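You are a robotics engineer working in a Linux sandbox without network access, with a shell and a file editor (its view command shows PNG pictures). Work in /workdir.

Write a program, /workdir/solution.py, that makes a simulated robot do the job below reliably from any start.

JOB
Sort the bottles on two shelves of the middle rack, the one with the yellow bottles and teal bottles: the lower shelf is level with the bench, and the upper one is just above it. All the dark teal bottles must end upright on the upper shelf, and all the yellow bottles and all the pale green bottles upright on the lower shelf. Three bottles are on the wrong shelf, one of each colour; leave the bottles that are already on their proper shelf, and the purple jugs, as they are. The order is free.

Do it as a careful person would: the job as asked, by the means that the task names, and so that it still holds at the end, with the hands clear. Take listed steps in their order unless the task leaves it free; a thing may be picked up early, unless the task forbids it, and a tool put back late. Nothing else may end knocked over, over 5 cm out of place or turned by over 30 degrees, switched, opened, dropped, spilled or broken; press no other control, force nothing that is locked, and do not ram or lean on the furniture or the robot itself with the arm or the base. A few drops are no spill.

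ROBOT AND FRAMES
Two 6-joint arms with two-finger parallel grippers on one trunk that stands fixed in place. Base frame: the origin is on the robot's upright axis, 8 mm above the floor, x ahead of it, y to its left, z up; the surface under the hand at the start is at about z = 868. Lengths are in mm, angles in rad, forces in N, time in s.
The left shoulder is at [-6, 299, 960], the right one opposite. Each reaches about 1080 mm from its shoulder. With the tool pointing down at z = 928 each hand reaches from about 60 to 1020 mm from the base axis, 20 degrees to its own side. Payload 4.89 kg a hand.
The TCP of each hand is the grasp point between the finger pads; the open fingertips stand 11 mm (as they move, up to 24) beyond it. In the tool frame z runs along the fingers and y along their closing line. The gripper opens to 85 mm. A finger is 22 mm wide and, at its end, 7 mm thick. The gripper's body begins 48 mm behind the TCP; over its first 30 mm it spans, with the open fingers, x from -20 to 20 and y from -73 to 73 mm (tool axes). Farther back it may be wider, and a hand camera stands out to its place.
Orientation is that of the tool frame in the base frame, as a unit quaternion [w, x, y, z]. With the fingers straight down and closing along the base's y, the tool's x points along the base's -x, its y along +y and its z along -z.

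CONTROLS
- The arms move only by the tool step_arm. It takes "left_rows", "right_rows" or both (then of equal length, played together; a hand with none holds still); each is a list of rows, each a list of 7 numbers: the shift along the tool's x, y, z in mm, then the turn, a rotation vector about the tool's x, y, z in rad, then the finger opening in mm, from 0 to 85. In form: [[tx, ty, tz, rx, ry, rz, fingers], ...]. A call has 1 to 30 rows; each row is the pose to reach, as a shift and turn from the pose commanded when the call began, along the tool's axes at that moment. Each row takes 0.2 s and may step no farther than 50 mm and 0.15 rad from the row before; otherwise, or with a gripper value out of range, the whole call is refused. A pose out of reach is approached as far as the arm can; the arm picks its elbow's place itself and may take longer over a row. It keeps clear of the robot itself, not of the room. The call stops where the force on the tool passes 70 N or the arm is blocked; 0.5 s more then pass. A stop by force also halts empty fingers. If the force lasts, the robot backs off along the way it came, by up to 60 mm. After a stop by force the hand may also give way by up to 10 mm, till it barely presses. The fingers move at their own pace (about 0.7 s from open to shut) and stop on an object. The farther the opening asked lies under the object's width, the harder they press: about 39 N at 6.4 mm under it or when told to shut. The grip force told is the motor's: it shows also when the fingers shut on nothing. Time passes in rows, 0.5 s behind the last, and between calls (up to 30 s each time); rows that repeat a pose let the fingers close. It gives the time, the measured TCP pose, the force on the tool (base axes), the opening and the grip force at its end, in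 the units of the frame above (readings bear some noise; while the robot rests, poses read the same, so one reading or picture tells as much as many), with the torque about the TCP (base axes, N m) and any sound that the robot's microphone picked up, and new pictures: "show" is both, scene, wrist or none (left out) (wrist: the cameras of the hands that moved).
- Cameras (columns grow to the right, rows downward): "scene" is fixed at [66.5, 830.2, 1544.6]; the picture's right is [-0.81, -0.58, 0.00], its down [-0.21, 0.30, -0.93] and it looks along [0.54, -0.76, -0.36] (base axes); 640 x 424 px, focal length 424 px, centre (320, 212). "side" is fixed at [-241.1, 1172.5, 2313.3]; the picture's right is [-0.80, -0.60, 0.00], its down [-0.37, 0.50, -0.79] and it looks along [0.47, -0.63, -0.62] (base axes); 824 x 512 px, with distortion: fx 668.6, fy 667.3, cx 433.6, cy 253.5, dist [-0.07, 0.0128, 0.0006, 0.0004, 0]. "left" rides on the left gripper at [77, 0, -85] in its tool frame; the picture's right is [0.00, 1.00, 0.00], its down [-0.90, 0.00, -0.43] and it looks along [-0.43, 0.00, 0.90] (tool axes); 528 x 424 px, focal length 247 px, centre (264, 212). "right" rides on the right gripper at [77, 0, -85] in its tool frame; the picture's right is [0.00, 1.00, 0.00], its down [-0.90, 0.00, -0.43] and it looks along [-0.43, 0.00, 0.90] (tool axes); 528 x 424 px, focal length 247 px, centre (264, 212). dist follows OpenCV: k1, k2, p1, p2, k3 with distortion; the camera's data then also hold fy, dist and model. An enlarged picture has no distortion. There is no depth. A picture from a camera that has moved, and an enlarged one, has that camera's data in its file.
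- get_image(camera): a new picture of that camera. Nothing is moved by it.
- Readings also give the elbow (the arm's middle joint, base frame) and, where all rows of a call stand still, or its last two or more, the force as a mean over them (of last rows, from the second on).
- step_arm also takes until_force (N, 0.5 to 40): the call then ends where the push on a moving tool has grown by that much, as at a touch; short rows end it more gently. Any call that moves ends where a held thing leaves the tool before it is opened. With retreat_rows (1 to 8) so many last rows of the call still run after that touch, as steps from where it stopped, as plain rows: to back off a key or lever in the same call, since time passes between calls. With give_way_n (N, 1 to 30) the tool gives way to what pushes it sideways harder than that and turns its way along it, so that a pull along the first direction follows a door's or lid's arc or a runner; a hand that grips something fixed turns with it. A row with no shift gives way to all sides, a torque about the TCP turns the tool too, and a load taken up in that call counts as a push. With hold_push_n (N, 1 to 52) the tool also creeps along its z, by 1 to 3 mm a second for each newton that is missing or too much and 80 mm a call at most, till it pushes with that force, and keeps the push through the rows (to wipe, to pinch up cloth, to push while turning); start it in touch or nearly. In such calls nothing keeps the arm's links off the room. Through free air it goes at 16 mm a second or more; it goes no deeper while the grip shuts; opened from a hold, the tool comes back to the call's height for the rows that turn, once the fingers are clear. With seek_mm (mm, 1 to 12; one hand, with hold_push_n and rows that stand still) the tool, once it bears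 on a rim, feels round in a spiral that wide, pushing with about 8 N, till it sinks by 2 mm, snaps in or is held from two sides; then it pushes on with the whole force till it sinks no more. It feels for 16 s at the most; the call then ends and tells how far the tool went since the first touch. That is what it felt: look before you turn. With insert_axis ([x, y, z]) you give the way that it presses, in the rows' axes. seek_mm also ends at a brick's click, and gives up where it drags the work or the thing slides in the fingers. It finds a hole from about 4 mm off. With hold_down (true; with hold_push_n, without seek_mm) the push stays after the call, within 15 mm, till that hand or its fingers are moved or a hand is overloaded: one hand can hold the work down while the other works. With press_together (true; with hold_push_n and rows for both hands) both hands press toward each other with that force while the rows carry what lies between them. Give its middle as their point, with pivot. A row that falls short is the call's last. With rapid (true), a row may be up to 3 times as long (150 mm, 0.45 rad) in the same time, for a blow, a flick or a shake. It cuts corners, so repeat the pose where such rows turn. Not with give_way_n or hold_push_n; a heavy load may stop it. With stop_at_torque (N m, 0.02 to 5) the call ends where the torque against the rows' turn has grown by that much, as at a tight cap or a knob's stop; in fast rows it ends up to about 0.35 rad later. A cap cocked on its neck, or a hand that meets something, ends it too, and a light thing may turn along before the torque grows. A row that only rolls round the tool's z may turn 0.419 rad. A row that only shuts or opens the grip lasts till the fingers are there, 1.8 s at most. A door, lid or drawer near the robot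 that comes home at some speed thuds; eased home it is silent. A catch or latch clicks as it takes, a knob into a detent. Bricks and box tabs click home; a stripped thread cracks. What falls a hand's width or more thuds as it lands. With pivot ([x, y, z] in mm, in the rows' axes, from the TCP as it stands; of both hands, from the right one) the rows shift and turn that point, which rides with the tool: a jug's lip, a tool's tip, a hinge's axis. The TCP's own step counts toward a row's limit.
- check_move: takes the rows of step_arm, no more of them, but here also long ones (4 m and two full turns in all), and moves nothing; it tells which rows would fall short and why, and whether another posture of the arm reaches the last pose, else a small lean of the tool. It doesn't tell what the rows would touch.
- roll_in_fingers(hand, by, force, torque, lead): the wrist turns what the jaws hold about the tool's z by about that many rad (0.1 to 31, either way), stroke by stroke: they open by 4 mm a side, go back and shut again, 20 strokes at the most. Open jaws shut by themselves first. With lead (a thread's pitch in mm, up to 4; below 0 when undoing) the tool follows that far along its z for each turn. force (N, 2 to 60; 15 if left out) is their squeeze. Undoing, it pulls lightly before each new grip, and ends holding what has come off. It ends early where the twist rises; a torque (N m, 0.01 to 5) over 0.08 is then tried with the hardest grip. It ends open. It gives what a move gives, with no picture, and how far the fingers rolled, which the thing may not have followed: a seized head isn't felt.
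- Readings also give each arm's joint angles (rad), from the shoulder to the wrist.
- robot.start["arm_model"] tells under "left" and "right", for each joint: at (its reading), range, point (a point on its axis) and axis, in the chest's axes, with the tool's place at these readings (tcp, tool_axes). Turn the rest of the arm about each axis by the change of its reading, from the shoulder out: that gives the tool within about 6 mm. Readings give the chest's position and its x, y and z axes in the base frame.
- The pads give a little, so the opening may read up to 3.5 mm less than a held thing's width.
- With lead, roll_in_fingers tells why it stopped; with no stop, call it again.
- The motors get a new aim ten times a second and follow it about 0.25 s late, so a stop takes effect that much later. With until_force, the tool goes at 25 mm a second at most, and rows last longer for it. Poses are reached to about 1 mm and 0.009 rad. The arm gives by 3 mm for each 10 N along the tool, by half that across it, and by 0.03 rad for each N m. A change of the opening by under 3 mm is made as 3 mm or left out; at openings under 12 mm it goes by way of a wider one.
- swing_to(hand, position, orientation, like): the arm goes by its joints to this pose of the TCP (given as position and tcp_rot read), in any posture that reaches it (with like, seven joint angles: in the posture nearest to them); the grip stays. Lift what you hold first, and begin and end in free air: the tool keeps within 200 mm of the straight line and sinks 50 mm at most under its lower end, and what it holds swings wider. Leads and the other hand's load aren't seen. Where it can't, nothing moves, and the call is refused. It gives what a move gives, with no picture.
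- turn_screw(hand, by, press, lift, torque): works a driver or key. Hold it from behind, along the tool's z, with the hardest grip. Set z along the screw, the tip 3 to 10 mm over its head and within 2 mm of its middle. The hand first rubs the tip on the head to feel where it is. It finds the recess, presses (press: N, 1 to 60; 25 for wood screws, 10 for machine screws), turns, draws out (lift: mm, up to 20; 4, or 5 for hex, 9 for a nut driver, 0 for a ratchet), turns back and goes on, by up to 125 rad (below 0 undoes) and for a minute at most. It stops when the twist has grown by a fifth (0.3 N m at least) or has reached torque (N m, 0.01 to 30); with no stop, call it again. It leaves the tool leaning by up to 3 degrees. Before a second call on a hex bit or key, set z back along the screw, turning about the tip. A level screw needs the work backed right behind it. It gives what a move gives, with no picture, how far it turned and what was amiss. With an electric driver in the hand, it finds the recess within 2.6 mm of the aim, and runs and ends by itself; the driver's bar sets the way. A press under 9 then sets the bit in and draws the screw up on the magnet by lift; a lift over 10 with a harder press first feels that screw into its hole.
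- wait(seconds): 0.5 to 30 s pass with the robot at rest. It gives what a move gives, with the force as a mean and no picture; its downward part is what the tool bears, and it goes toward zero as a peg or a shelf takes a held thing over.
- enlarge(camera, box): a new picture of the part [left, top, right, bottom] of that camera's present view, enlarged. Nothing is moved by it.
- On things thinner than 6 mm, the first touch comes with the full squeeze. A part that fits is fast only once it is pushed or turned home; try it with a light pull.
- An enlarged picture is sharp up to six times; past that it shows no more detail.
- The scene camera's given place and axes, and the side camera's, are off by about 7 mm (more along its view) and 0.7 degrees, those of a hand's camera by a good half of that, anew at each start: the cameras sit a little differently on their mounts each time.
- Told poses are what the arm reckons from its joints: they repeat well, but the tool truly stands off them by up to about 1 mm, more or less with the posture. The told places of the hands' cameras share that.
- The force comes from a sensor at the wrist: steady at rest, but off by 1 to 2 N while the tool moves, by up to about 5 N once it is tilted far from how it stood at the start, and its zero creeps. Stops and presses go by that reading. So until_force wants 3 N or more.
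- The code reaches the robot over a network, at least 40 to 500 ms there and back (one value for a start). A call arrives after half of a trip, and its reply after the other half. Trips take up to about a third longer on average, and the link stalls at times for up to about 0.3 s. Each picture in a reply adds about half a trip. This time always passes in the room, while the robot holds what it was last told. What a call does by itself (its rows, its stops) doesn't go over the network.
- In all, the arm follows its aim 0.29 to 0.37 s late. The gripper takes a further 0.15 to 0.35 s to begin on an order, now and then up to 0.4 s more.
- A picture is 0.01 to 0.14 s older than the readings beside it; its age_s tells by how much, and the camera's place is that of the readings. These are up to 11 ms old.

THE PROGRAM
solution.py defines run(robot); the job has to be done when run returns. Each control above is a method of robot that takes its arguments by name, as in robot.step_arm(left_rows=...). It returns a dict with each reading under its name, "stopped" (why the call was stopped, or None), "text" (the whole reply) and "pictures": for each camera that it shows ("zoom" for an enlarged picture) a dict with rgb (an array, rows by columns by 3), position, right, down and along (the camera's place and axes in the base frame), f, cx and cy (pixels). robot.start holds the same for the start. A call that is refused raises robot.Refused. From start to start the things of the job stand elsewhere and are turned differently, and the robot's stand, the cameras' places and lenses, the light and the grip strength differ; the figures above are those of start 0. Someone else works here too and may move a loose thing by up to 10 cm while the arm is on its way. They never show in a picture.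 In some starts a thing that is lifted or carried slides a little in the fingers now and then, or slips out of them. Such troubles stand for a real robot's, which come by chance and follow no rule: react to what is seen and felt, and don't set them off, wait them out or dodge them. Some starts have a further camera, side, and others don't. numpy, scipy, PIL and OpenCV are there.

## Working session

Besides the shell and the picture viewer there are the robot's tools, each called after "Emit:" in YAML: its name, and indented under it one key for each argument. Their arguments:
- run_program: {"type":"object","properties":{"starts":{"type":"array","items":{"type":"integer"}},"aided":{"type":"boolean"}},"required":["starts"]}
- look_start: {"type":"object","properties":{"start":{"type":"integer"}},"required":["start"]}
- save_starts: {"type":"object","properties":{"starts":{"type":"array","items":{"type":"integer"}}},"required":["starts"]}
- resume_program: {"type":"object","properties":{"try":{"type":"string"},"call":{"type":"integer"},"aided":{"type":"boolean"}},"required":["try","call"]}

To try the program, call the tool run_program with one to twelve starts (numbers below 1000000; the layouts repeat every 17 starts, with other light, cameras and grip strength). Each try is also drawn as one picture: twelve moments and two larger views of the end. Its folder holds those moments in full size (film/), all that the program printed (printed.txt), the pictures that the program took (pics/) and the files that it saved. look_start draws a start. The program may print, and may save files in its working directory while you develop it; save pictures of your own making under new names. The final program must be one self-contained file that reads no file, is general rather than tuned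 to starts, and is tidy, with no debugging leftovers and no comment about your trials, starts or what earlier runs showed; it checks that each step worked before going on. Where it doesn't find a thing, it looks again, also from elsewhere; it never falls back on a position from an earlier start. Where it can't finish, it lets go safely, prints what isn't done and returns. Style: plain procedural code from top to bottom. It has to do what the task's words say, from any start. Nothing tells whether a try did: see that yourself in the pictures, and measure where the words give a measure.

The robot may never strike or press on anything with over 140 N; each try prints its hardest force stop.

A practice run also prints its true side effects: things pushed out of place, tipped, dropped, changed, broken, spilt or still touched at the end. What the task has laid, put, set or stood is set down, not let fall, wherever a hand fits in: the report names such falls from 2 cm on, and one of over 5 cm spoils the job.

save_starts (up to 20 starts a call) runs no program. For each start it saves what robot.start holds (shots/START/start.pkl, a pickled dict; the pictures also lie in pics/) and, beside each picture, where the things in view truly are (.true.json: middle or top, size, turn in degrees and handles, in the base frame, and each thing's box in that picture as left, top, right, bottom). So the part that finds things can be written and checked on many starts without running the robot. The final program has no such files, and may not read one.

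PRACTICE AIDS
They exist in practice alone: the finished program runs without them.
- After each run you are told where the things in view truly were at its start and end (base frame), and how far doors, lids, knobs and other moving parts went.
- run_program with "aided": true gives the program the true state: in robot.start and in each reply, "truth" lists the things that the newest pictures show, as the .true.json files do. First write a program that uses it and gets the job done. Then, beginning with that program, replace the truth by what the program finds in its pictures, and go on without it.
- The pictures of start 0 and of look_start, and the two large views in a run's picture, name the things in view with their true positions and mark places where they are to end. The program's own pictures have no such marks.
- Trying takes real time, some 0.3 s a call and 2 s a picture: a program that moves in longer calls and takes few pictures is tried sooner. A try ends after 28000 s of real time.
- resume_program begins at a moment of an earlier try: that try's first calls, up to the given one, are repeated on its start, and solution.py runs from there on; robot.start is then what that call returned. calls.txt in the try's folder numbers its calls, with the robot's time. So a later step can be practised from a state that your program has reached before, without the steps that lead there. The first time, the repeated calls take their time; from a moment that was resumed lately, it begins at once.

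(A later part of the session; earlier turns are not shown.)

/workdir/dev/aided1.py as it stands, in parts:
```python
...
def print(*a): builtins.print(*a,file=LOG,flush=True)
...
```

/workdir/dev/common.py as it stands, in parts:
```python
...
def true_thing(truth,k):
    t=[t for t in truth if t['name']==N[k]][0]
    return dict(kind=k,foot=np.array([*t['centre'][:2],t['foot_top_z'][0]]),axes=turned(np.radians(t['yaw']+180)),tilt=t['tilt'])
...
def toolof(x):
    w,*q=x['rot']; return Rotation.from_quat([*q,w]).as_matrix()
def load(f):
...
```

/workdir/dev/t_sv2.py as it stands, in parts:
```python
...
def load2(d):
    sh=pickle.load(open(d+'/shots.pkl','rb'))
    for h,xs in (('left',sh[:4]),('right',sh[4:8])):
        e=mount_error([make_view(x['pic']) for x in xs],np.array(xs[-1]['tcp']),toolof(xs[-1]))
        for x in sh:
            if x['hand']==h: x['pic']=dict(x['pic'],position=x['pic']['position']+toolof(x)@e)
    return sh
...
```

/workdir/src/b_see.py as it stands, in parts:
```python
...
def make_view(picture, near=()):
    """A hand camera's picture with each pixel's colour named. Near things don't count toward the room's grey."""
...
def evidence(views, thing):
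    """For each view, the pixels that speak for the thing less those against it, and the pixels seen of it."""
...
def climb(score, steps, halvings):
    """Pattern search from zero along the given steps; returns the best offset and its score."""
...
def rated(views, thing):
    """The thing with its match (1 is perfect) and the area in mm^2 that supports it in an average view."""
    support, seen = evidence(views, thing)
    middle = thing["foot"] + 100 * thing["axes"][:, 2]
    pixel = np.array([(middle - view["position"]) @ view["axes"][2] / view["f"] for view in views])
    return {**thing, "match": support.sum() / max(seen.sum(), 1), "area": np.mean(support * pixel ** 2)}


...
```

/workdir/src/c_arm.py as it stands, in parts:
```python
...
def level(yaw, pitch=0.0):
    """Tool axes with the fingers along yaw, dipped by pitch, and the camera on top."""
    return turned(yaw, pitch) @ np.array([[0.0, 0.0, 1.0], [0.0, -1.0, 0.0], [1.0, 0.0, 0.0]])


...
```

```bash
cd /workdir && cat src/e_job.py dev/debug.py
```

```text
# ---------------------------------------------------------------- looking at the rack

def survey_views(rig, spread):
    """Views of both shelves from both hands, by shelf. Each camera's mount is gauged on the way."""
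    views = {LOWER: [], UPPER: []}
    for hand, side in SIDE.items():
        make_way_for(rig, hand)
        set_grip(rig, hand, OPEN)
        rig["mount"][hand] = np.zeros(3)
        own = []
        for shelf, y in ((UPPER, 250), (UPPER, 60), (LOWER, 60), (LOWER, 230)):
            place = np.array([440 + spread / 2, side * (y + spread), ROUGH_BENCH_Z + shelf * SHELF_PITCH + 190])
            move(rig, hand, place, level(0.0), tolerance=60)
            own.append(look(rig, hand))
            views[shelf].append(own[-1])
        tcp, tool = pose(rig, hand)
        rig["mount"][hand] = mount_error(own, tcp, tool)
        for view in own:
            view["position"] = view["position"] + tool @ rig["mount"][hand]
    return views


def survey(rig, spread=0.0):
    """The rack: its front edge, the heights of the two shelves, and the things on them and on the bench."""
    views = survey_views(rig, spread)
    things, heights = [], []
    for shelf in (LOWER, UPPER):
        found = find_standing(views[shelf], ROUGH_BENCH_Z + shelf * SHELF_PITCH, SECTIONS, (540, -800), (1300, 800))
        if len(found) < 2:
            return None
        things += found
        heights.append(float(np.median([thing["foot"][2] for thing in found])))
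    x, yaw = find_front(views[LOWER] + views[UPPER], heights, things)
    rack = {"origin": np.array([x, 0.0, 0.0]), "yaw": yaw, "z": heights, "things": things}
    alongs = [along_of(rack, thing["foot"]) for thing in found]
    rack["span"] = (min(alongs), max(alongs))
    return rack


def strays_in(rack):
    """For each colour, the most clearly seen bottle on the wrong shelf."""
    wrong = [thing for thing in rack["things"] if thing["kind"] in PROPER_SHELF and thing["match"] > 0.4
             and shelf_of(rack, thing["foot"]) != PROPER_SHELF[thing["kind"]]]
    return list({thing["kind"]: thing for thing in sorted(wrong, key=lambda thing: thing["area"])}.values())


def refresh(rack, views, place, reach, target=None):
    """Brings the things round a place up to date; tells whether the target is among those seen."""
    shelf = shelf_of(rack, place)
    known = [old for old in rack["things"] if shelf_of(rack, old["foot"]) == shelf or old is target]
    found = find_standing(views, rack["z"][shelf], SECTIONS, place[:2] - reach, place[:2] + reach)
    pairs = [(new, old) for new in found for old in known if new["kind"] == old["kind"]]
    target_seen = False
    for new, old in sorted(pairs, key=lambda pair: np.linalg.norm(pair[0]["foot"] - pair[1]["foot"])):
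        if not (is_among(found, new) and is_among(known, old)):
            continue
        if old is target:
            if new["match"] < 0.45 or new["area"] < 3000 or depth_of(rack, new["foot"]) > BACK_ROW \
                    and apart(new["foot"], old["foot"]) > 115:
                continue
            target_seen = True
        elif apart(new["foot"], old["foot"]) > 130:
            continue
        if old is target or evidence(views, old)[0].sum() < 0.6 * evidence(views, new)[0].sum():
            old.update(fit_standing(views, new, 5))
        found, known = all_but(found, new), all_but(known, old)
    rack["things"] += [new for new in found if apart(new["foot"], place) < reach and new["match"] > 0.45]
    return target_seen


def within_reach(rig, hand, place, yaw):
    """The place, drawn toward the arm's own side until a level hand gets there."""
    places = np.linspace(place, [540.0, SIDE[hand] * 180.0, place[2]], 40)
    return places[np.minimum(wrist_frame(rig, hand, places, heading(yaw))[3], 25).argmax()]


def look_closely(rig, rack, hand, thing, slants=(0.35, -0.35), distance=210.0):
    """Looks from several sides at where the bottle should stand; tells whether it was found there or nearby."""
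    make_way_for(rig, hand)
    set_grip(rig, hand, OPEN)
    views = []
    for slant in slants:
        way = heading(rack["yaw"] - SIDE[hand] * slant)
        back = max(distance, (depth_of(rack, thing["foot"]) - OUTSIDE) / np.cos(slant))
        yaw = rack["yaw"] - SIDE[hand] * (slant + 0.1)
        place = within_reach(rig, hand, thing["foot"] - back * way + 150 * UP, yaw)
        move(rig, hand, place, level(yaw), tolerance=60)
        views.append(look(rig, hand))
    return refresh(rack, views, thing["foot"], distance, thing)


def locate(rig, rack, hand, thing):
    """Finds a bottle again, near where it should be or else anywhere in the rack; tells whether it stands."""
    if look_closely(rig, rack, hand, thing) or look_closely(rig, rack, hand, thing, (-0.5, 0.0, 0.5), 270.0):
        return True
    views = survey_views(rig, 30.0)
    for shelf in (LOWER, UPPER):
        if refresh(rack, views[shelf], rack_point(rack, 100, np.mean(rack["span"]), rack["z"][shelf]), 520, thing):
            return look_closely(rig, rack, hand, thing)
    return False


def shift_seen(rig, hand, thing):
    """Takes one look: how far a near thing is from where it is thought to be, in tool axes, and its match there."""
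    def shifted(offset):
        return {**thing, "foot": thing["foot"] + tool @ offset}

    view, tool = look(rig, hand, [thing]), pose(rig, hand)[1]
    steps = [[0, 4, 0], [6, 0, 0], [0, 0, 6], [-3, 0, 6]]
    offset = climb(lambda offset: evidence([view], shifted(offset))[0].sum(), steps, 4)[0]
    return offset, rated([view], shifted(offset))["match"]


# ---------------------------------------------------------------- handling a bottle

def take(rig, rack, hand, thing, grip, yaw, pitch, opening):
    """Goes in with an eye on the bottle and shuts the fingers at the grip point; returns the hold."""
    tool = level(yaw, pitch)
    make_way_for(rig, hand)
    entry = way_out(rack, grip, yaw, 105)
    move(rig, hand, entry, tool)
    if apart(entry, grip) > 150:
        if shift_seen(rig, hand, thing)[1] < 0.35:
            raise RuntimeError(f"the {thing['kind']} bottle has been moved")
        move(rig, hand, grip - 105 * heading(yaw), tool, CARRY)
    offset, match = shift_seen(rig, hand, thing)
    if match < 0.35 or abs(offset[1]) > 10 or abs(offset[2]) > 16:
        raise RuntimeError(f"the {thing['kind']} bottle has been moved")
    grip = grip + offset[1] * tool[:, 1]
    thing = {**thing, "foot": thing["foot"] + offset[1] * tool[:, 1]}
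    set_grip(rig, hand, opening)
    if abs(offset[1]) > 2.5:
        move(rig, hand, grip - 90 * heading(yaw), tool, SLOW)
    move(rig, hand, grip, tool, SLOW)
    offset, match = shift_seen(rig, hand, thing)
    if match < 0.25 or abs(offset[1]) > 10 or abs(offset[2]) > 16:
        raise RuntimeError(f"the {thing['kind']} bottle is not between the fingers")
    set_grip(rig, hand, SHUT)
    if not 26 < width(rig, hand) < 78:
        raise RuntimeError(f"the fingers did not shut on the {thing['kind']} bottle")
    if 38 < width(rig, hand) < 52:
        thing = {**thing, "axes": turned(wrapped(yaw - yaw_of(thing), np.pi)) @ thing["axes"]}
    tcp, tool = pose(rig, hand)
    return {"kind": thing["kind"], "foot": tool.T @ (thing["foot"] - tcp), "axes": tool.T @ thing["axes"],
            "bias": shift_seen(rig, hand, thing)[0], "slid": np.zeros(3)}


def held_thing(rig, hand, hold):
    tcp, tool = pose(rig, hand)
    return {"kind": hold["kind"], "foot": tcp + tool @ (hold["foot"] + hold["slid"]), "axes": tool @ hold["axes"]}


def check_hold(rig, hand, hold):
    """Makes sure that the bottle is still held and notes how far it has slid in the fingers."""
    if not is_holding(rig, hand):
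        raise RuntimeError(f"the {hold['kind']} bottle slipped out")
    tool = pose(rig, hand)[1]
    thing = held_thing(rig, hand, hold)
    offset, match = shift_seen(rig, hand, {**thing, "foot": thing["foot"] + tool @ hold["bias"]})
    if match > 0.25:
        hold["slid"] = hold["slid"] + offset * [1, 0, 1]


def carry(rig, hand, hold, foot, tool, speed, tolerance=4.0):
    """Brings the held bottle's foot to a place."""
    move(rig, hand, foot - tool @ (hold["foot"] + hold["slid"]), tool, speed, tolerance)
    check_hold(rig, hand, hold)


def lower(rig, hand, gap):
    """Lowers the hand until what it holds rests on a surface that is about gap below; tells whether it does."""
    tcp, tool = pose(rig, hand)
    for force in (4.0, 5.0):
        touched = glide(rig, hand, tcp - (max(gap, 0) + 22) * UP, tool, 25.0, until_force=force)
        if touched and tcp[2] - pose(rig, hand)[0][2] > gap - 8:
            break
    return bool(touched)


def set_down(rig, rack, hand, hold, opening):
    """Stands the held bottle on the shelf under it, lets go and backs out; returns it as it should stand."""
    foot = held_thing(rig, hand, hold)["foot"]
    floor = rack["z"][shelf_of(rack, foot)]
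    if not lower(rig, hand, foot[2] - floor):
        raise RuntimeError(f"no shelf was felt under the {hold['kind']} bottle")
    thing = held_thing(rig, hand, hold)
    thing["foot"][2] = floor
    set_grip(rig, hand, min(max(opening, width(rig, hand) + 22), OPEN))
    back_out(rig, rack, hand, 110)
    return thing


def back_out(rig, rack, hand, least=0.0):
    tcp, tool = pose(rig, hand)
    place = way_out(rack, tcp, np.arctan2(tool[1, 2], tool[0, 2]), least)
    if apart(place, tcp) > 5:
        move(rig, hand, place, tool, CARRY, tolerance=15)


def turn_bottle(rig, rack, plan):
    """Turns a teal bottle on its spot by the neck, as it is too broad for the fingers but for its narrow side."""
    thing = plan["thing"]
    hand, pitch, start, end = best_turn(rig, rack, thing, wrapped(plan["yaw"] - yaw_of(thing), np.pi))
    plan["hand"] = hand
    hold = take(rig, rack, hand, thing, thing["foot"] + thing["axes"] @ COLLAR, start, pitch, 70.0)
    foot = held_thing(rig, hand, hold)["foot"] + 8 * UP
    for tool in (level(start, pitch), level(end, pitch)):
        move(rig, hand, foot - tool @ hold["foot"], tool, CARRY)
    return set_down(rig, rack, hand, hold, 70.0)


def check_spot(rig, rack, plan, hold):
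    """On the way, looks past the held bottle at its new place, which has to be free still."""
    hand, spot = plan["hand"], plan["spot"]
    grip = spot + GRIP_HEIGHT[hold["kind"]] * UP
    yaw = rack["yaw"] - 0.1 * SIDE[hand]
    lookouts = [rack_point(rack, OUTSIDE - 15, along_of(rack, spot) + side * 185 + 30 * SIDE[hand], grip[2] + 70)
                for side in (1, -1)]
    lookouts = [place for place in lookouts if wrist_frame(rig, hand, place, level(yaw, plan["pitch"])[:, 2])[3] > 10
                and rack["span"][0] - 60 < along_of(rack, place) < rack["span"][1] + 60]
    if lookouts:
        place = min(lookouts, key=lambda lookout: apart(lookout, pose(rig, hand)[0]))
        move(rig, hand, place, level(yaw, plan["pitch"]), CARRY, tolerance=15)
        load = [held_thing(rig, hand, hold)]
        refresh(rack, [without(look(rig, hand, load), load, 25)], spot, 110)
    return np.isfinite(ease(rig, rack, all_but(rack["things"], plan["thing"]), hand, grip,
                            np.array([plan["spot_yaw"]]), plan["pitch"], plan["opening"], 48)[0, 0])


def move_bottle(rig, rack, plan):
    """Takes the bottle out of the rack and stands it on its new spot."""
    thing, hand, pitch = plan["thing"], plan["hand"], plan["pitch"]
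    grip = thing["foot"] + GRIP_HEIGHT[thing["kind"]] * UP
    hold = take(rig, rack, hand, thing, grip, plan["yaw"], pitch, plan["opening"])
    foot = held_thing(rig, hand, hold)["foot"]
    tool = level(plan["yaw"], pitch)
    for _ in range(3):
        if held_thing(rig, hand, hold)["foot"][2] < foot[2] + LIFT - 6:
            carry(rig, hand, hold, foot + LIFT * UP, tool, SLOW / 2)
    if abs(hold["slid"][0]) > LOOSE:
        return set_down(rig, rack, hand, hold, plan["opening"])
    carry(rig, hand, hold, way_out(rack, foot, plan["yaw"]) + 2 * LIFT * UP, tool, SLOW)
    go_on = abs(hold["slid"][0]) < LOOSE and check_spot(rig, rack, plan, hold)
    spot, yaw = (plan["spot"], plan["spot_yaw"]) if go_on else (foot, plan["yaw"])
    tool = level(yaw, pitch)
    for _ in range(3):
        carry(rig, hand, hold, way_out(rack, spot, yaw) + 2 * LIFT * UP, tool, CARRY, tolerance=8)
        if held_thing(rig, hand, hold)["foot"][2] > spot[2] + 1.5 * LIFT:
            break
    carry(rig, hand, hold, spot + 0.8 * LIFT * UP, tool, SLOW, tolerance=8)
    return set_down(rig, rack, hand, hold, plan["opening"])


def let_go(rig, rack, hand):
    """After a mishap: puts down whatever the hand holds and brings it out of the rack."""
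    tcp, tool = pose(rig, hand)
    held = is_holding(rig, hand)
    if held:
        shelf = shelf_of(rack, tcp)
        if depth_of(rack, tcp) < 25 and tcp[2] > rack["z"][LOWER] + 230:
            back_out(rig, rack, hand)
            shelf, tcp = LOWER, np.r_[pose(rig, hand)[0][:2], rack["z"][LOWER] + 230]
            move(rig, hand, tcp, tool, CARRY, tolerance=30)
        glide(rig, hand, np.r_[tcp[:2], rack["z"][shelf] + 85], tool, 50.0, until_force=5.0)
    if rig["grip"][hand] == SHUT:
        set_grip(rig, hand, min(width(rig, hand) + 24, OPEN))
    back_out(rig, rack, hand, 110 if tcp[0] > 560 else 0)
    return tcp


def carry_out(rig, rack, plan):
    """One go at a bottle. Notes where it should stand afterwards."""
    thing = plan["thing"]
    try:
        thing.update(turn_bottle(rig, rack, plan) if plan["must_turn"] else move_bottle(rig, rack, plan))
    except RuntimeError as mishap:
        print("Trying again:", mishap)
        was_shut = rig["grip"][plan["hand"]] == SHUT
        tcp = let_go(rig, rack, plan["hand"])
        if was_shut:
            z = rack["z"][shelf_of(rack, tcp)]
            thing["foot"] = rack_point(rack, max(depth_of(rack, tcp), 20), along_of(rack, tcp), z)


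def find_rack(rig):
    """Surveys the rack, from other places too if need be, until a misplaced bottle of each colour is seen."""
    racks = []
    for spread in (0.0, 110.0, -60.0):
        racks += filter(None, [survey(rig, spread)])
        if racks and len(strays_in(racks[-1])) == len(PROPER_SHELF):
            break
    if not racks:
        raise RuntimeError("the rack with the bottles was not found")
    return max(racks, key=lambda rack: len(strays_in(rack)))


def sort_bottles(rig, rack, done):
    """Moves the strays one at a time. A colour is done while its bottle was last seen to stand right."""
    strays, seen, hand = strays_in(rack), [], "right"
    for _ in range(40):
        plan = next_move(rig, rack, [thing for thing in strays if not is_sorted(rack, thing)])
        due = [thing for thing in ([plan["thing"]] if plan else strays) if not is_among(seen, thing)]
        if plan and not due:
            carry_out(rig, rack, plan)
            seen, due = [], [plan["thing"]]
        if not due:
            break
        thing, hand = due[0], plan["hand"] if plan else hand
        done.discard(thing["kind"])
        if not locate(rig, rack, hand, thing):
            print(f"The {thing['kind']} bottle is not to be seen standing anywhere.")
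            strays = all_but(strays, thing)
        elif is_sorted(rack, thing):
            done.add(thing["kind"])
        seen.append(thing)


def run(robot):
    rig = {"robot": robot, "now": robot.start, "model": robot.start["arm_model"],
           "grip": {hand: OPEN for hand in SIDE}, "mount": {hand: np.zeros(3) for hand in SIDE}}
    done = set()
    try:
        level_hands(rig)
        sort_bottles(rig, find_rack(rig), done)
        for hand in SIDE:
            park(rig, hand)
    except (RuntimeError, robot.Refused) as mishap:
        print("Stopped:", mishap)
    for kind in PROPER_SHELF:
        shelf = "upper" if PROPER_SHELF[kind] == UPPER else "lower"
        print(f"Done: the {kind} bottle stands on the {shelf} shelf." if kind in done else
              f"Not done: the misplaced {kind} bottle is not on the {shelf} shelf.")


# ---- development wrapper
import pickle, time as _time, traceback
np.set_printoptions(suppress=True, precision=2, linewidth=200)
_LOG=open('log.txt','w'); _shots=[]; _st={}
_N={'yellow':'bathroom cleaner bottle','teal':'toilet cleaner bottle','green':'bleach bottle'}
def _log(*a): print(*a,file=_LOG,flush=True)
def _f(x):
    if isinstance(x,dict):
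        if 'slid' in x: return 'hold(slid %s bias %s)'%(_f(x['slid']),_f(x['bias']))
        if 'kind' in x: return '%s(%s yaw %d up %.1f m %.2f)'%(x['kind'],_f(x['foot']),np.degrees(yaw_of(x)),x['axes'][2,2],x.get('match',0))
        if 'colours' in x or 'robot' in x: return ''
        return '{'+' '.join(k+':'+_f(v) for k,v in x.items() if k!='things')+'}'
    if isinstance(x,np.ndarray): return ','.join('%.0f'%v for v in x) if x.ndim==1 else ''
    if isinstance(x,(list,tuple)): return '['+' '.join(map(_f,x))+']'
    if isinstance(x,(float,np.floating)): return '%.2f'%x
    return str(x)
def _true(k):
    t=[t for t in _st.get('truth') or [] if t['name']==_N.get(k)]
    return ' TRUE %d,%d,%d yaw %d tilt %d'%(*t[0]['centre'][:2],t[0]['foot_top_z'][0],wrapped(t[0]['yaw']+180,360),t[0]['tilt']) if t else ''
def _wrap(name):
    fn=globals()[name]
    def w(*a,**k):
        t=_time.process_time(); r=fn(*a,**k)
        kinds=[x['kind'] for x in (r,*a) if isinstance(x,dict) and 'kind' in x]
        extra=''
        if name in('check_hold','take'): extra=' w %.1f gf %.0f Fz %.1f '%(width(a[0],_st['hand']),a[0]['now'][_st['hand']+'_gripper_force'],a[0]['now'][_st['hand']+'_contact_force'][2])
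        if name in('look_closely','locate'): extra=_f(a[3])
        if name=='check_hold': extra+=_f(a[2])+_f(held_thing(*a[:3]))
        _log('%.0f'%_st.get('t',0),name,_f(r) if r is not None else '-',extra,_true(kinds[0]) if kinds and name!='shift_seen' else '','cpu %.0f'%(_time.process_time()-t) if _time.process_time()-t>2 else ''); return r
    globals()[name]=w
for _n in 'survey mount_error next_move best_turn look_closely shift_seen take check_hold lower set_down check_spot let_go find_lying search_for stand_up plan_pickup'.split():
    if _n in globals(): _wrap(_n)
class _Proxy:
    def __init__(s,r): s.r=r; s.start=r.start; s.Refused=r.Refused
    def __getattr__(s,n):
        def call(**k):
            r=getattr(s.r,n)(**k); _st['truth']=r.get('truth'); _st['t']=r.get('t',_st.get('t',0)); _st['n']=_st.get('n',0)+1
            if 'left_position' in r: _st['now']=r
            for h in SIDE:
                if h+'_rows' in k: _st['hand']=h
            if r['stopped'] and 'as much as was asked' not in r['stopped']: _log('STOP call',_st['n'],r['stopped'],r[_st['hand']+'_position'],[_true(k) for k in _N])
            for l in r['text'].split('\n'):
                if 'sound' in l or 'thud' in l or 'heard' in l: _log('SOUND',l)
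            if n=='get_image' and k['camera'] in SIDE:
                h=k['camera']; _shots.append(dict(t=_st['t'],n=_st['n'],hand=h,pic=r['pictures'][h],truth=r.get('truth'),tcp=_st['now'][h+'_position'],rot=_st['now'][h+'_tcp_rot'],w=_st['now'][h+'_grip_width']))
            return r
        return call
_run=run
def run(robot):
    try: _run(_Proxy(robot))
    finally: pickle.dump(_shots,open('shots.pkl','wb'))
```

```bash
cd /workdir && cat dev/t_hold.py dev/common.py dev/t_plan.py dev/an.py dev/show.py; cat /tmp/h.py; ls runs | tail -30; cat runs/013_start30/log.txt 2>/dev/null | cut -c1-220 | head -90
```

```text
exec(open('/workdir/dev/t_sv2.py').read().split("if __name__")[0])
import re,os
def holds(pats):
    C=[]
    for d in sorted(sum([glob.glob(a) for a in pats],[])):
        c='/tmp/hold_'+os.path.basename(d)+'.pkl'
        if not os.path.exists(c):
            sh=load2(d); R=[]; cur=None; kind=None
            for l in open(d+'/log.txt'):
                w=l.split()
                if w[1]=='next_move' and 'thing:' in l: kind=re.search(r'thing:(\w+)',l)[1]
                if w[1] in('take','check_hold'):
                    x=min(sh,key=lambda x:abs(x['t']-int(w[0]))); T=true_thing(x['truth'],kind); v=make_view(x['pic'],[T]); del v['bright']
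                    if w[1]=='take': cur=[]; R.append(cur)
                    cur.append((d[5:]+':'+kind+':'+w[0],v,T,np.array(x['tcp']),toolof(x),x['w']))
            pickle.dump(R,open(c,'wb'))
        C+=pickle.load(open(c,'rb'))
    return [c for c in C if c[0][5]>36]
def est(view,thing,tool,mode):
    if 'mask' in mode:
        view={**view,'colours':view['colours'].copy()}; view['colours'][int(view['centre'][1]+0.14*view['f']):]=UNSEEN
    sh=lambda o:{**thing,'foot':thing['foot']+tool@o}
    if '1d' in mode:
        offs=[np.array([s,0,0.]) for s in np.arange(-66,15,1.5)]
        o=max(offs,key=lambda o:evidence([view],sh(o))[0].sum())
    else:
        o=climb(lambda o:evidence([view],sh(o))[0].sum(),[[0,4,0],[6,0,0],[0,0,6],[-3,0,6]],4)[0]
    return o,rated([view],sh(o))['match']
if __name__=='__main__':
  C=holds(sys.argv[1:]); rng=np.random.default_rng(0)
  for mode in ('free','free mask','1d','1d mask'):
    E={}
    for c in C:
        _,v,T,tcp,tool,w=c[0]; f0=tool.T@(T['foot']-tcp); ax=tool.T@T['axes']; fe=f0+rng.normal(0,[2,1,3])
        b,_=est(v,{**T,'foot':tcp+tool@fe},tool,mode)
        for name,v,T,tcp,tool,w in c[1:]:
            o,m=est(v,dict(kind=T['kind'],foot=tcp+tool@(fe+b),axes=tool@ax),tool,mode)
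            e=o-(tool.T@(T['foot']-tcp)-f0); E.setdefault(T['kind'],[]).append(np.r_[e[0],e[2],m*100])
            if mode=='1d mask' and abs(e[0])>4: print('   ',name,o,e,m)
    for k,v in E.items(): v=np.array(v); print(mode,k,len(v),'sd',v.std(0)[:2],'min',v.min(0),'max',v.max(0))
import pickle,glob,numpy as np,cv2,sys,time
exec(open('/workdir/src/a_head.py').read()); exec(open('/workdir/src/b_see.py').read())
np.set_printoptions(suppress=True,linewidth=200,precision=1)
N={'yellow':'bathroom cleaner bottle','teal':'toilet cleaner bottle','green':'bleach bottle'}
def rackof(truth):
    sh=[t for t in truth if 'third' in t['name'] and 'centre' in t['name']][0]
    a=np.radians(sh['yaw']+90); Rr=turned(a); return sh['top']+Rr@[-183.5,0,0],Rr,a
def true_thing(truth,k):
    t=[t for t in truth if t['name']==N[k]][0]
    return dict(kind=k,foot=np.array([*t['centre'][:2],t['foot_top_z'][0]]),axes=turned(np.radians(t['yaw']+180)),tilt=t['tilt'])
PAL=np.array([[110,110,110],[0,0,60],[50,50,50],[240,240,220],[140,60,40],[220,180,130],[255,170,0],[200,230,0],[60,160,0],[120,240,160],[60,130,140],[0,220,255],[170,100,255]],'u1')
def overlay(rgb,view,things):
    im=rgb.copy()
    for t in things:
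        w,p=draw(view,t); m=np.zeros(im.shape[:2],'u1'); m[w]=p>0
        cv2.drawContours(im,cv2.findContours(m,0,1)[0],-1,(255,0,0),1)
    return im
def toolof(x):
    w,*q=x['rot']; return Rotation.from_quat([*q,w]).as_matrix()
def load(f):
    sh=pickle.load(open(f,'rb'))
    for h in SIDE:
        xs=[x for x in sh if x['tag']=='survey' and x['hand']==h]
        e=mount_error([make_view(x['pic']) for x in xs],np.array(xs[-1]['tcp']),toolof(xs[-1]))
        for x in sh:
            if x['hand']==h: x['pic']=dict(x['pic'],position=x['pic']['position']+toolof(x)@e)
    return sh
exec(open('/workdir/dev/common.py').read())
for f in ('c_arm','d_plan','e_job'): exec(open(f'/workdir/src/{f}.py').read())
import json
def truth_of(s):
    T=[]
    for f in glob.glob(f'/workdir/shots/{s}/pics/*.true.json'):
        d=json.load(open(f)); T+=d['things'] if 'things' in d else [v for v in d.values() if isinstance(v,list)][0]
    return T
def world(s):
    st=pickle.load(open(f'/workdir/shots/{s}/start.pkl','rb'))
    T=truth_of(s)
    o,Rr,a=rackof(T)
    z=[o[2],o[2]+374]
    x0=o[0]+o[1]*np.tan(a)
    rack=dict(origin=np.array([x0,0,0.]),yaw=a,z=z)
    things=[]
    def add(k,sh,d,v,yaw=np.pi/2): things.append(dict(kind=k,foot=o+Rr@[d,v,374*sh],axes=turned(a+yaw),match=1,area=1))
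    for k,sh,d,v in [('teal',1,45,239),('teal',1,54,369),('teal',1,270,239),('teal',1,270,369),('jug',1,52,-348),('jug',1,270,-348),('jug',1,270,-190),('yellow',0,47,384),('yellow',0,275,195),('yellow',0,280,380),('jug',0,72,-166),('green',0,100,-376),('green',0,258,-139),('green',0,285,-363)]: add(k,sh,d,v)
    strays={}
    for k in N:
        for t in T:
            if t['name']==N[k] and (t['foot_top_z'][0]>z[0]+200)!=(PROPER_SHELF[k]==1):
                strays[k]=dict(kind=k,foot=np.array([*t['centre'][:2],t['foot_top_z'][0]],float),axes=turned(np.radians(t['yaw']+180)),match=1,area=1)
    things+=list(strays.values())
    rack['things']=things
    al=[along_of(rack,t['foot']) for t in things if t['foot'][2]>z[0]+200]
    rack['span']=(min(al),max(al)); rack['v0']=along_of(rack,o)
    rig=dict(now=st,model=st['arm_model'])
    return rig,rack,strays
def dv(rack,p): return '(%d,%d)'%(depth_of(rack,p),along_of(rack,p)-rack['v0'])
if __name__=='__main__':
  for s in map(int,sys.argv[1:]) if len(sys.argv)>1 else range(17):
    rig,rack,strays=world(s)
    print('start',s,'front x %.0f yaw %.2f v0 %.0f'%(rack['origin'][0],rack['yaw'],rack['v0']),{k:dv(rack,t['foot'])+' y%d'%np.degrees(wrapped(yaw_of(t)-rack['yaw'],np.pi)) for k,t in strays.items()})
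    t0=time.time()
    w,plans=best_order(rig,rack,rack['things'],list(strays.values()))
    for p in plans:
      if p['must_turn']:
        wanted=wrapped(p['yaw']-yaw_of(p['thing']),np.pi); h,pi,a,b=best_turn(rig,rack,p['thing'],wanted); print('        turn %s %.2f -> %.2f left %.2f'%(h,a-rack['yaw'],b-rack['yaw'],wanted-b+a))
      p['thing']['foot']=p['spot']
      print('    %-6s %-5s w %.0f pitch %.2f yaw %.2f turn %d -> %s yaw %.2f'%(p['thing']['kind'],p['hand'],p['worth'],p['pitch'],p['yaw']-rack['yaw'],p['must_turn'],dv(rack,p['spot']),p['spot_yaw']-rack['yaw']))
    print('    total %.0f  %.1fs'%(w,time.time()-t0))
import re,sys,glob,numpy as np
np.set_printoptions(suppress=True,linewidth=200,precision=1)
E={};
for d in sorted(sum([glob.glob(a) for a in sys.argv[1:]],[])):
    for l in open(d+'/log.txt'):
        w=l.split()
        m=re.findall(r'(yellow|teal|green)\((-?\d+),(-?\d+),(-?\d+) yaw (-?\d+).*TRUE (-?\d+),(-?\d+),(-?\d+) yaw (-?\d+) tilt (\d+)',l)
        if m and w[1] in('check_hold','look_closely','set_down'):
            k=m[0][0]; v=np.array(m[0][1:],float); e=np.r_[v[:3]-v[4:7],0 if k=='green' else (v[3]-v[7]+90)%180-90,v[8]]
            E.setdefault((w[1],k),[]).append(e)
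            if abs(e[2])>7 or e[4]>3 or np.abs(e[:2]).max()>13: print(d[5:],l.strip()[:190])
for k,v in sorted(E.items()): v=np.array(v); print(k,len(v),'min',v.min(0),'max',v.max(0))
exec(open('/workdir/dev/t_sv2.py').read().split("if __name__")[0])
ims=[]
for a in sys.argv[1:]:
    d,k,ts=a.split(':'); sh=load2('/workdir/runs/'+d)
    for t in ts.split(','):
        x=min(sh,key=lambda x:abs(x['t']-float(t))); v=make_view(x['pic'],[true_thing(x['truth'],k)]); ims.append(np.vstack([overlay(x['pic']['rgb'],v,[true_thing(x['truth'],k)]),PAL[v['colours']]]))
im=np.hstack(ims); s=min(1,1500/im.shape[1])
cv2.imwrite('/workdir/pics/show.png',cv2.resize(im,None,fx=s,fy=s,interpolation=cv2.INTER_AREA)[...,::-1])
__name__='x'
exec(open('/workdir/dev/t_hold.py').read())
for c in holds(sys.argv[1:]):
    _,v,T,tcp,tool,w=c[0]; f0=tool.T@(T['foot']-tcp)
    S=np.array([(tool.T@(T['foot']-tcp)-f0)[0] for _,v,T,tcp,tool,w in c]); W=np.array([x[5] for x in c]); A=np.array([np.degrees(wrapped(yaw_of(T)-np.arctan2(tool[1,2],tool[0,2]),np.pi)) for _,v,T,tcp,tool,w in c])
    if S.min()<-4 or T['kind']=='yellow' and W[0]>45: print(c[0][0],S[1:].round().astype(int),W.round().astype(int),A.round().astype(int))
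009_start13
009_start15
009_start3
009_start9
010_start0
011_start16
012_start0
012_start11
012_start13
012_start16
012_start18
012_start19
012_start21
012_start22
012_start23
012_start24
012_start25
012_start27
013_start17
013_start20
013_start26
013_start28
013_start29
013_start30
013_start31
013_start32
013_start33
013_start34
013_start35
013_start36
33 mount_error 1,-1,-2   
50 mount_error -3,2,1   
50 survey {origin:692,0,0 yaw:0.04 z:[875.18 1248.96] span:[-347.86 431.97]}   cpu 7
50 next_move {worth:-20.97 thing:green(792,-157,1251 yaw 0 up 1.0 m 0.73) hand:right pitch:0.00 yaw:-0.01 opening:85.00 must_turn:False spot:763,-0,875 spot_yaw:0.04}   
65 look_closely True green(789,-157,1250 yaw 0 up 1.0 m 0.78)  TRUE 788,-157,1247 yaw 163 tilt 0 
65 next_move {worth:-20.80 thing:green(789,-157,1250 yaw 0 up 1.0 m 0.78) hand:right pitch:0.00 yaw:-0.01 opening:85.00 must_turn:False spot:763,-0,875 spot_yaw:0.04}   
68 shift_seen [-2,0,4 0.78]   
71 shift_seen [-2,0,2 0.82]   
74 shift_seen [-3,0,-2 0.64]   
77 shift_seen [-3,2,6 0.58]   
77 take hold(slid 0,0,0 bias -3,2,6)  w 60.1 gf 39 Fz 3.8   TRUE 789,-158,1247 yaw 163 tilt 1 
80 shift_seen [-0,-0,-1 0.56]   
80 check_hold -  w 60.1 gf 39 Fz -4.6 hold(slid -0,0,-1 bias -3,2,6)green(789,-157,1269 yaw 0 up 1.0 m 0.00)  TRUE 790,-157,1266 yaw 163 tilt 1 
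84 shift_seen [0,-0,1 0.59]   
84 check_hold -  w 60.1 gf 39 Fz -4.5 hold(slid -0,0,0 bias -3,2,6)green(603,-157,1290 yaw 0 up 1.0 m 0.00)  TRUE 604,-156,1287 yaw 163 tilt 1 
89 check_spot True   TRUE 591,-222,942 yaw 175 tilt 0 
92 shift_seen [2,0,-2 0.55]   
92 check_hold -  w 59.3 gf 37 Fz -4.4 hold(slid 1,0,-2 bias -3,2,6)green(597,-6,917 yaw 3 up 1.0 m 0.00)  TRUE 598,-5,914 yaw 170 tilt 0 
96 shift_seen [-2,-0,0 0.49]   
96 check_hold -  w 59.3 gf 37 Fz -4.1 hold(slid -0,0,-2 bias -3,2,6)green(762,-1,889 yaw 2 up 1.0 m 0.00)  TRUE 764,-1,887 yaw 170 tilt 1 
99 lower True   
103 set_down green(762,-1,875 yaw 2 up 1.0 m 0.00)   TRUE 763,0,873 yaw 169 tilt 0 
109 look_closely True green(763,-1,877 yaw 0 up 1.0 m 0.74)  TRUE 763,0,873 yaw 169 tilt 0 
109 next_move {worth:-78.48 thing:teal(766,190,875 yaw 86 up 1.0 m 0.69) hand:right pitch:0.00 yaw:0.24 opening:75.00 must_turn:True spot:763,-15,1249 spot_yaw:0.14}   
116 look_closely True teal(763,188,874 yaw 81 up 1.0 m 0.68)  TRUE 764,190,873 yaw 87 tilt 0 
116 next_move {worth:-78.40 thing:teal(763,188,874 yaw 81 up 1.0 m 0.68) hand:right pitch:0.00 yaw:0.24 opening:75.00 must_turn:True spot:763,-15,1249 spot_yaw:0.14}   
116 best_turn [left -0.17 0.49 -0.66]   TRUE 764,190,873 yaw 87 tilt 0 
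128 shift_seen [1,-2,-3 0.73]   
131 shift_seen [1,-2,-2 0.78]   
135 shift_seen [-7,-1,5 0.74]   
139 shift_seen [-63,-7,33 -0.45]   
139 take hold(slid 0,0,0 bias -63,-7,33)  w 32.8 gf 40 Fz 0.6   TRUE 765,190,873 yaw 87 tilt 0 
148 lower True   
153 set_down teal(761,189,875 yaw 15 up 1.0 m 0.00)   TRUE 766,183,873 yaw 25 tilt 0 
159 look_closely True teal(762,184,873 yaw 23 up 1.0 m 0.97)  TRUE 766,183,873 yaw 25 tilt 0 
159 next_move {worth:-45.45 thing:teal(762,184,873 yaw 23 up 1.0 m 0.97) hand:right pitch:0.00 yaw:0.39 opening:74.98 must_turn:False spot:763,-15,1249 spot_yaw:0.14}   
172 shift_seen [1,3,1 1.13]   
174 shift_seen [1,3,-1 1.15]   
180 shift_seen [3,0,4 1.16]   
184 shift_seen [4,0,7 1.10]   
184 take hold(slid 0,0,0 bias 4,0,7)  w 46.8 gf 41 Fz 2.2   TRUE 766,183,873 yaw 24 tilt 0 
186 shift_seen [0,-0,1 1.09]   
186 check_hold -  w 46.8 gf 41 Fz -4.0 hold(slid 0,0,1 bias 4,0,7)teal(764,182,893 yaw 21 up 1.0 m 0.00)  TRUE 768,183,892 yaw 24 tilt 1 
190 shift_seen [-1,-0,1 1.10]   
190 check_hold -  w 46.8 gf 40 Fz -3.9 hold(slid -1,0,2 bias 4,0,7)teal(595,111,913 yaw 22 up 1.0 m 0.00)  TRUE 597,113,913 yaw 24 tilt 1 
195 check_spot True   TRUE 581,135,1318 yaw 9 tilt 0 
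198 shift_seen [0,0,-1 1.07]   
198 check_hold -  w 46.8 gf 41 Fz -4.1 hold(slid -0,0,1 bias 4,0,7)teal(598,-38,1290 yaw 7 up 1.0 m 0.00)  TRUE 601,-37,1289 yaw 9 tilt 0 
202 shift_seen [-4,-0,4 0.92]   
202 check_hold -  w 46.4 gf 40 Fz -4.4 hold(slid -5,0,5 bias 4,0,7)teal(768,-16,1260 yaw 7 up 1.0 m 0.00)  TRUE 766,-15,1260 yaw 8 tilt 0 
205 lower True   
209 set_down teal(767,-16,1249 yaw 7 up 1.0 m 0.00)   TRUE 766,-16,1247 yaw 8 tilt 0 
216 look_closely True teal(762,-17,1248 yaw 6 up 1.0 m 0.89)  TRUE 766,-16,1247 yaw 8 tilt 0 
216 next_move {worth:-62.07 thing:yellow(794,105,1250 yaw 145 up 1.0 m 0.84) hand:left pitch:0.00 yaw:-0.01 opening:84.46 must_turn:False spot:779,225,875 spot_yaw:0.04}   
229 look_closely True yellow(790,104,1248 yaw -38 up 1.0 m 0.87)  TRUE 791,103,1247 yaw -39 tilt 0 
229 next_move {worth:-66.00 thing:yellow(790,104,1248 yaw -38 up 1.0 m 0.87) hand:left pitch:0.00 yaw:-0.01 opening:85.00 must_turn:False spot:779,225,875 spot_yaw:0.04}   
232 shift_seen [1,-0,-1 0.89]   
235 shift_seen [-1,0,0 0.92]   
238 shift_seen [3,1,1 0.80]   
241 shift_seen [4,-0,4 0.73]   
241 take hold(slid 0,0,0 bias 4,-0,4)  w 60.1 gf 41 Fz 0.8   TRUE 788,104,1247 yaw -27 tilt 1 
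244 shift_seen [-24,3,10 0.68]   
244 check_hold -  w 43.3 gf 41 Fz 0.3 hold(slid -24,0,10 bias 4,-0,4)yellow(800,103,1243 yaw -38 up 1.0 m 0.00)  TRUE 790,104,1247 yaw -4 tilt 1 
247 shift_seen [-0,3,-1 0.64]   
247 check_hold -  w 43.3 gf 41 Fz -5.3 hold(slid -25,0,10 bias 4,-0,4)yellow(790,104,1267 yaw -38 up 1.0 m 0.00)  TRUE 781,104,1271 yaw -3 tilt 1 
251 shift_seen [0,3,2 0.79]   
251 check_hold -  w 42.9 gf 41 Fz -4.9 hold(slid -24,0,11 bias 4,-0,4)yellow(594,106,1289 yaw -38 up 1.0 m 0.00)  TRUE 584,107,1292 yaw -3 tilt 1 
256 check_spot True   TRUE 582,63,924 yaw -6 tilt 1 
259 shift_seen [1,0,-9 0.69]   
259 check_hold -  w 42.9 gf 41 Fz -4.6 hold(slid -23,0,2 bias 4,-0,4)yellow(581,218,916 yaw -35 up 1.0 m 0.00)  TRUE 580,219,918 yaw -1 tilt 1 
264 shift_seen [-1,3,9 0.72]   
264 check_hold -  w 42.9 gf 41 Fz -5.5 hold(slid -24,0,11 bias 4,-0,4)yellow(788,225,891 yaw -35 up 1.0 m 0.00)  TRUE 778,226,894 yaw -1 tilt 1 
267 lower True   
272 set_down yellow(789,226,875 yaw -35 up 1.0 m 0.00)   TRUE 777,226,873 yaw 0 tilt 0 
277 look_closely True yellow(775,229,876 yaw -179 up 1.0 m 0.83)  TRUE 777,226,873 yaw 0 tilt 0 
277 next_move -   
285 look_closely True teal(761,-14,1249 yaw 6 up 1.0 m 1.01)  TRUE 766,-16,1247 yaw 8 tilt 0 
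285 next_move -   
293 look_closely True green(762,1,877 yaw 0 up 1.0 m 0.78)  TRUE 763,0,873 yaw 169 tilt 0 
293 next_move -   
```

```bash
cd /workdir && timeout 550 python3 /tmp/h.py 'runs/012*' 'runs/013*' 2>&1 | cut -c1-150
```

```text
012_start0:green:76 [-2 -6  1  1] [60 61 62 59 59] [40 39 37 34 34]
012_start0:teal:181 [ 0 -4 -7 -7] [47 47 46 46 46] [2 2 0 0 0]
012_start0:yellow:238 [ 0 -6 -6 -6] [43 43 42 42 42] [2 2 0 0 0]
012_start11:teal:178 [-19 -20 -49 -50 -50] [47 46 46 43 43 43] [-2  0  0 -2 -3 -3]
012_start11:yellow:235 [ 0 -1 -4 -4 -5] [43 43 43 42 42 42] [3 3 3 1 1 1]
012_start13:yellow:212 [0 1 0 0] [59 59 59 59 59] [-35 -34 -35 -35 -35]
012_start16:yellow:203 [ 0  0 -1 -1] [47 47 47 47 47] [16 16 16 15 15]
012_start18:yellow:214 [-1 -1 -1 -1] [68 68 68 68 68] [80 80 80 81 81]
012_start19:yellow:201 [-1 -1 -4 -4] [67 67 67 67 67] [-86 -86 -86 -87 -87]
012_start21:teal:170 [  0   0 -12 -12] [46 46 46 46 46] [1 1 1 0 0]
012_start21:yellow:224 [ 0 -1  0 -1] [67 67 67 67 67] [-64 -64 -64 -63 -63]
012_start22:yellow:74 [ 0 -1  0  0] [68 68 68 68 68] [-84 -84 -84 -84 -84]
012_start23:yellow:198 [-1  0 -1 -1] [46 46 46 46 46] [-11 -12 -11 -12 -11]
012_start24:teal:172 [-20 -20 -24 -37 -37 -37] [47 46 46 46 45 45 45] [1 0 0 0 0 0 0]
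012_start24:yellow:229 [ 0  0  0 -2] [48 48 48 45 45] [14 14 15  5  5]
012_start25:yellow:108 [-1  0  0 -3] [68 68 68 68 67] [-83 -83 -82 -82 -86]
012_start25:teal:154 [ 0  0 -4 -5] [46 46 46 46 46] [0 0 1 0 0]
012_start27:yellow:202 [  0   1 -10 -10 -15] [43 43 43 43 43 43] [-1 -1 -1  0  0  0]
013_start17:yellow:246 [1 0 1 1] [46 46 46 46 46] [8 8 8 7 8]
013_start20:teal:195 [-1 -1 -7 -8] [48 48 48 47 47] [2 1 1 1 0]
013_start20:yellow:255 [ 0  0 -3 -4] [68 68 68 65 65] [68 68 68 57 55]
013_start26:yellow:161 [ 0  0 -1  0] [49 49 49 48 48] [-16 -15 -15 -16 -15]
013_start29:yellow:237 [ 0  0 -1  0] [68 68 68 68 68] [-77 -78 -77 -78 -77]
013_start30:teal:184 [-1 -1 -1 -5] [47 47 47 47 46] [2 2 2 1 0]
013_start30:yellow:241 [-20 -20 -21 -20 -20] [60 43 43 43 43 43] [-26  -3  -2  -2  -3  -3]
013_start31:teal:115 [-19 -20 -19 -19 -26] [47 46 46 46 46 46] [ 1  0 -1  0 -1  0]
013_start33:yellow:232 [-1 -1  0  0] [50 50 50 50 50] [18 17 18 18 18]
013_start33:yellow:276 [ 0  0 -1 -1] [46 46 46 46 46] [8 8 8 7 7]
013_start34:yellow:220 [1 0 0 0] [46 46 46 46 46] [6 6 6 5 6]
013_start35:yellow:189 [-1  0  0 -1] [67 67 67 67 67] [86 86 86 86 86]
013_start36:yellow:155 [0 0 0 0] [67 67 67 67 67] [-86 -86 -86 -86 -86]
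```

```bash
cd /workdir && cat dev/t_sv2.py && cat > dev/t_grip.py <<'EOF'
exec(open('/workdir/dev/t_sv2.py').read().split("if __name__")[0])
import re,os
def grips(pats):
    C=[]
    for d in sorted(sum([glob.glob(a) for a in pats],[])):
        c='/tmp/grip_'+os.path.basename(d)+'.pkl'
        if not os.path.exists(c):
            sh=load2(d); R=[]
            for l in open(d+'/log.txt'):
                w=l.split()
                if w[1]=='next_move' and 'thing:' in l: kind=re.search(r'thing:(\w+)',l)[1]
                if w[1]=='take':
                    i=int(np.argmin([abs(x['t']-int(w[0])) for x in sh]))
                    R.append((d[5:]+':'+kind+':'+w[0],kind+('N' if sh[i]['w']<36 else ''),[(x['pic'],true_thing(x['truth'],kind),toolof(x),x['t']) for x in sh[i-2:i+1]]))
            pickle.dump(R,open(c,'wb'))
        C+=pickle.load(open(c,'rb'))
    return C
if __name__=='__main__':
  C=grips(sys.argv[1:]); rng=np.random.default_rng(0)
  for stage in (0,1):
   for mode,steps in (('free',[[0,4,0],[6,0,0],[0,0,6],[-3,0,6]]),('flat',[[0,4,0],[0,0,6]])):
    for extra in (0,25):
     E={}
     for name,k,S in C:
        pic,T,tool,t=S[stage]; tool=level(np.arctan2(tool[1,2],tool[0,2]))
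        n=rng.normal(0,[1.5,1,3])-[0,0,extra]; G={**T,'foot':T['foot']+tool@n}; v=make_view(pic,[G])
        sh=lambda o:{**G,'foot':G['foot']+tool@o}
        o=climb(lambda o:evidence([v],sh(o))[0].sum(),steps,4)[0]
        E.setdefault(k,[]).append(np.r_[o,100*rated([v],sh(o))['match'],100*rated([v],G)['match']])
        if extra==0 and k!='tealN' and (abs(o[2])>16 or abs(o[1])>8 or E[k][-1][3]<35): print('      ',name,t,E[k][-1])
     for k,v in sorted(E.items()): v=np.array(v); print(stage,mode,extra,k,len(v),'mean',v.mean(0),'min',v.min(0),'max',v.max(0))
EOF
timeout 570 python3 dev/t_grip.py 'runs/012*' 'runs/013*'
```

```text
exec(open('/workdir/dev/common.py').read())
for f in ('c_arm','d_plan','e_job'): exec(open(f'/workdir/src/{f}.py').read())
def load2(d):
    sh=pickle.load(open(d+'/shots.pkl','rb'))
    for h,xs in (('left',sh[:4]),('right',sh[4:8])):
        e=mount_error([make_view(x['pic']) for x in xs],np.array(xs[-1]['tcp']),toolof(xs[-1]))
        for x in sh:
            if x['hand']==h: x['pic']=dict(x['pic'],position=x['pic']['position']+toolof(x)@e)
    return sh
if __name__=='__main__':
  for d in sys.argv[1:]:
    sh=load2(d)
    V=[make_view(x['pic']) for x in sh]
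    survey_views=lambda rig,spread: {UPPER:[V[0],V[1],V[4],V[5]],LOWER:[V[2],V[3],V[6],V[7]]}
    rack=survey(None)
    o,Rr,a=rackof(sh[2]['truth'])
    print(d,rack['origin'][0],o[0]+o[1]*np.tan(a),rack['yaw'],a)
    for t in rack['things']: print('  ',t['kind'],Rr.T@(t['foot']-o),'%.2f %.0f'%(t['match'],t['area']))
    ims=[overlay(x['pic']['rgb'],v,rack['things']) for x,v in zip(sh[:8],V)]
    for im,v in zip(ims,V):
        for z in (rack['z'][0],rack['z'][1],rack['z'][1]-35):
            p=project(v,np.array([rack_point(rack,0,s,z) for s in (-400,400)])); cv2.line(im,*map(tuple,p.astype(int).tolist()),(255,255,0),1)
    cv2.imwrite('/workdir/pics/sv2.png',np.vstack([np.hstack([ims[0],ims[1],ims[5]]),np.hstack([ims[3],ims[2],ims[7]])])[...,::-1])
0 free 0 green 24 mean [ 0.2 -0.1  1.2 81.3 75.7] min [-2.6 -2.  -3.8 75.7 64.8] max [ 3.8  1.5  6.  84.6 82.3]
0 free 0 teal 24 mean [ -0.2  -0.7  -4.4 116.  113.7] min [ -5.2  -3.5 -11.2 110.9 100.1] max [  4.5   1.    3.  120.  121.7]
0 free 0 tealN 17 mean [ 1.   0.2 -0.3 85.  83.9] min [-2.2 -1.5 -4.5 71.4 69.2] max [  3.    2.    5.2 101.7 102. ]
0 free 0 yellow 26 mean [ 1.1  0.2 -1.4 94.  90.9] min [ -4.5  -2.  -10.5  85.3  81.5] max [  4.5   3.5   5.2 102.  102. ]
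0 free 25 green 24 mean [ 0.1  0.3 26.8 80.8 33.1] min [-2.2 -3.5 21.  75.5 21.4] max [ 4.1  3.  33.  85.  45. ]
0 free 25 teal 24 mean [  0.4  -0.4  20.5 116.   81.1] min [ -3.8  -3.   15.  110.4  66.2] max [  6.    1.5  27.  120.   91.1]
0 free 25 tealN 17 mean [-0.2 -0.2 27.4 85.2 56.9] min [-4.5 -2.5 20.2 72.6 35.1] max [  3.    2.   40.5 102.2  77.4]
0 free 25 yellow 26 mean [ 1.1 -0.2 23.5 93.7 58.8] min [-3.  -2.  18.  85.  45.9] max [  4.5   2.   33.  100.7  75.2]
0 flat 0 green 24 mean [ 0.   0.1  1.1 80.5 75.6] min [ 0.  -3.5 -3.8 74.5 61.5] max [ 0.   3.  10.5 84.7 83. ]
0 flat 0 teal 24 mean [  0.   -0.5  -4.4 114.9 115.2] min [  0.   -1.5 -12.  110.9 108. ] max [  0.    2.5   3.  120.4 122.2]
0 flat 0 tealN 17 mean [ 0.   0.1  0.5 85.5 83.6] min [ 0.  -1.5 -6.8 69.  67.9] max [  0.    1.    7.5 104.5 102. ]
0 flat 0 yellow 26 mean [ 0.  -0.1 -0.2 93.7 90.4] min [ 0.  -2.5 -8.2 83.6 81.1] max [  0.    3.    4.5 100.7  98.9]
0 flat 25 green 24 mean [ 0.  -0.  27.4 80.2 32.6] min [ 0.  -2.  22.5 73.7 25. ] max [ 0.   2.5 32.2 85.8 41.4]
0 flat 25 teal 24 mean [  0.   -0.3  20.2 115.1  82. ] min [  0.   -3.   15.  108.5  68.3] max [  0.    2.   26.2 120.4  90.8]
0 flat 25 tealN 17 mean [ 0.  -0.1 27.8 86.  57.7] min [ 0.  -3.  15.8 70.7 46.4] max [  0.    3.5  36.8 104.8  75.3]
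0 flat 25 yellow 26 mean [ 0.  -0.  23.1 93.  59.4] min [ 0.  -2.5 12.8 83.8 44.7] max [ 0.   2.5 28.5 99.6 77.5]
1 free 0 green 24 mean [-0.1 -0.1 -0.4 67.7 63.8] min [-2.2 -2.5 -9.8 48.9 48. ] max [ 3.   2.5  7.5 77.1 74.5]
1 free 0 teal 24 mean [  1.3  -0.2  -2.5 108.2 105.7] min [ -2.2  -2.  -10.5  99.   95.7] max [  6.8   2.    4.5 114.9 117.8]
1 free 0 tealN 17 mean [ -3.6  -1.1   2.3 103.9  83.1] min [-15.8  -6.5  -3.8  63.6  33.1] max [  1.1   2.5  18.8 122.6 116.8]
1 free 0 yellow 26 mean [ 4.5  0.1 -0.7 81.6 78.5] min [-0.8 -2.5 -6.  69.6 62.4] max [14.2  2.   4.5 92.6 91. ]
1 free 25 green 24 mean [-0.1 -0.1 24.3 66.6 29.4] min [-2.2 -2.  17.2 47.2 13.2] max [ 3.   1.5 32.2 78.5 45.8]
1 free 25 teal 24 mean [  0.5  -0.2  22.7 107.9  60.7] min [ -3.   -3.   15.8  97.1 -11.4] max [  6.    1.5  30.8 115.8  80.2]
1 free 25 tealN 17 mean [ -3.8  -0.9  29.1 101.7  -6.4] min [-18.   -4.5  20.2  57.8 -64.8] max [  0.4   2.   51.8 117.1  19.2]
1 free 25 yellow 26 mean [ 4.8 -0.1 24.4 82.  23.2] min [  0.   -2.5  17.2  68.5 -10.4] max [13.5  3.  30.  92.3 40.1]
1 flat 0 green 24 mean [ 0.   0.2  0.5 65.6 63. ] min [ 0.  -2.  -6.  48.  45.1] max [ 0.   4.   9.8 79.3 76.8]
1 flat 0 teal 24 mean [  0.    0.2  -4.4 106.8 106.6] min [ 0.  -2.  -9.8 98.6 88.7] max [  0.    4.    2.2 114.4 117.2]
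1 flat 0 tealN 17 mean [ 0.  -0.9  1.5 97.3 86.4] min [ 0.  -3.  -3.8 38.7 27.7] max [  0.    1.5   6.  117.7 113.8]
1 flat 0 yellow 26 mean [ 0.   0.3 -2.  80.2 79.1] min [ 0.  -3.  -7.5 64.3 65.2] max [ 0.   3.   3.  91.7 93. ]
1 flat 25 green 24 mean [ 0.   0.5 23.8 64.5 30. ] min [ 0.  -2.  18.  47.5 20. ] max [ 0.   4.5 30.  78.4 44.2]
1 flat 25 teal 24 mean [  0.   -0.2  21.6 106.1  63.5] min [ 0.  -3.  15.  95.1 22. ] max [  0.    2.   27.8 114.2  74.1]
1 flat 25 tealN 17 mean [ 0.  -0.7 25.6 95.7 -8.4] min [  0.   -2.   21.8  30.8 -47.9] max [  0.    1.5  30.8 117.4  15. ]
1 flat 25 yellow 26 mean [ 0.   0.1 24.6 81.1 21.5] min [ 0.  -2.5 17.2 70.1  2.8] max [ 0.   2.5 30.  91.9 44.5]
```

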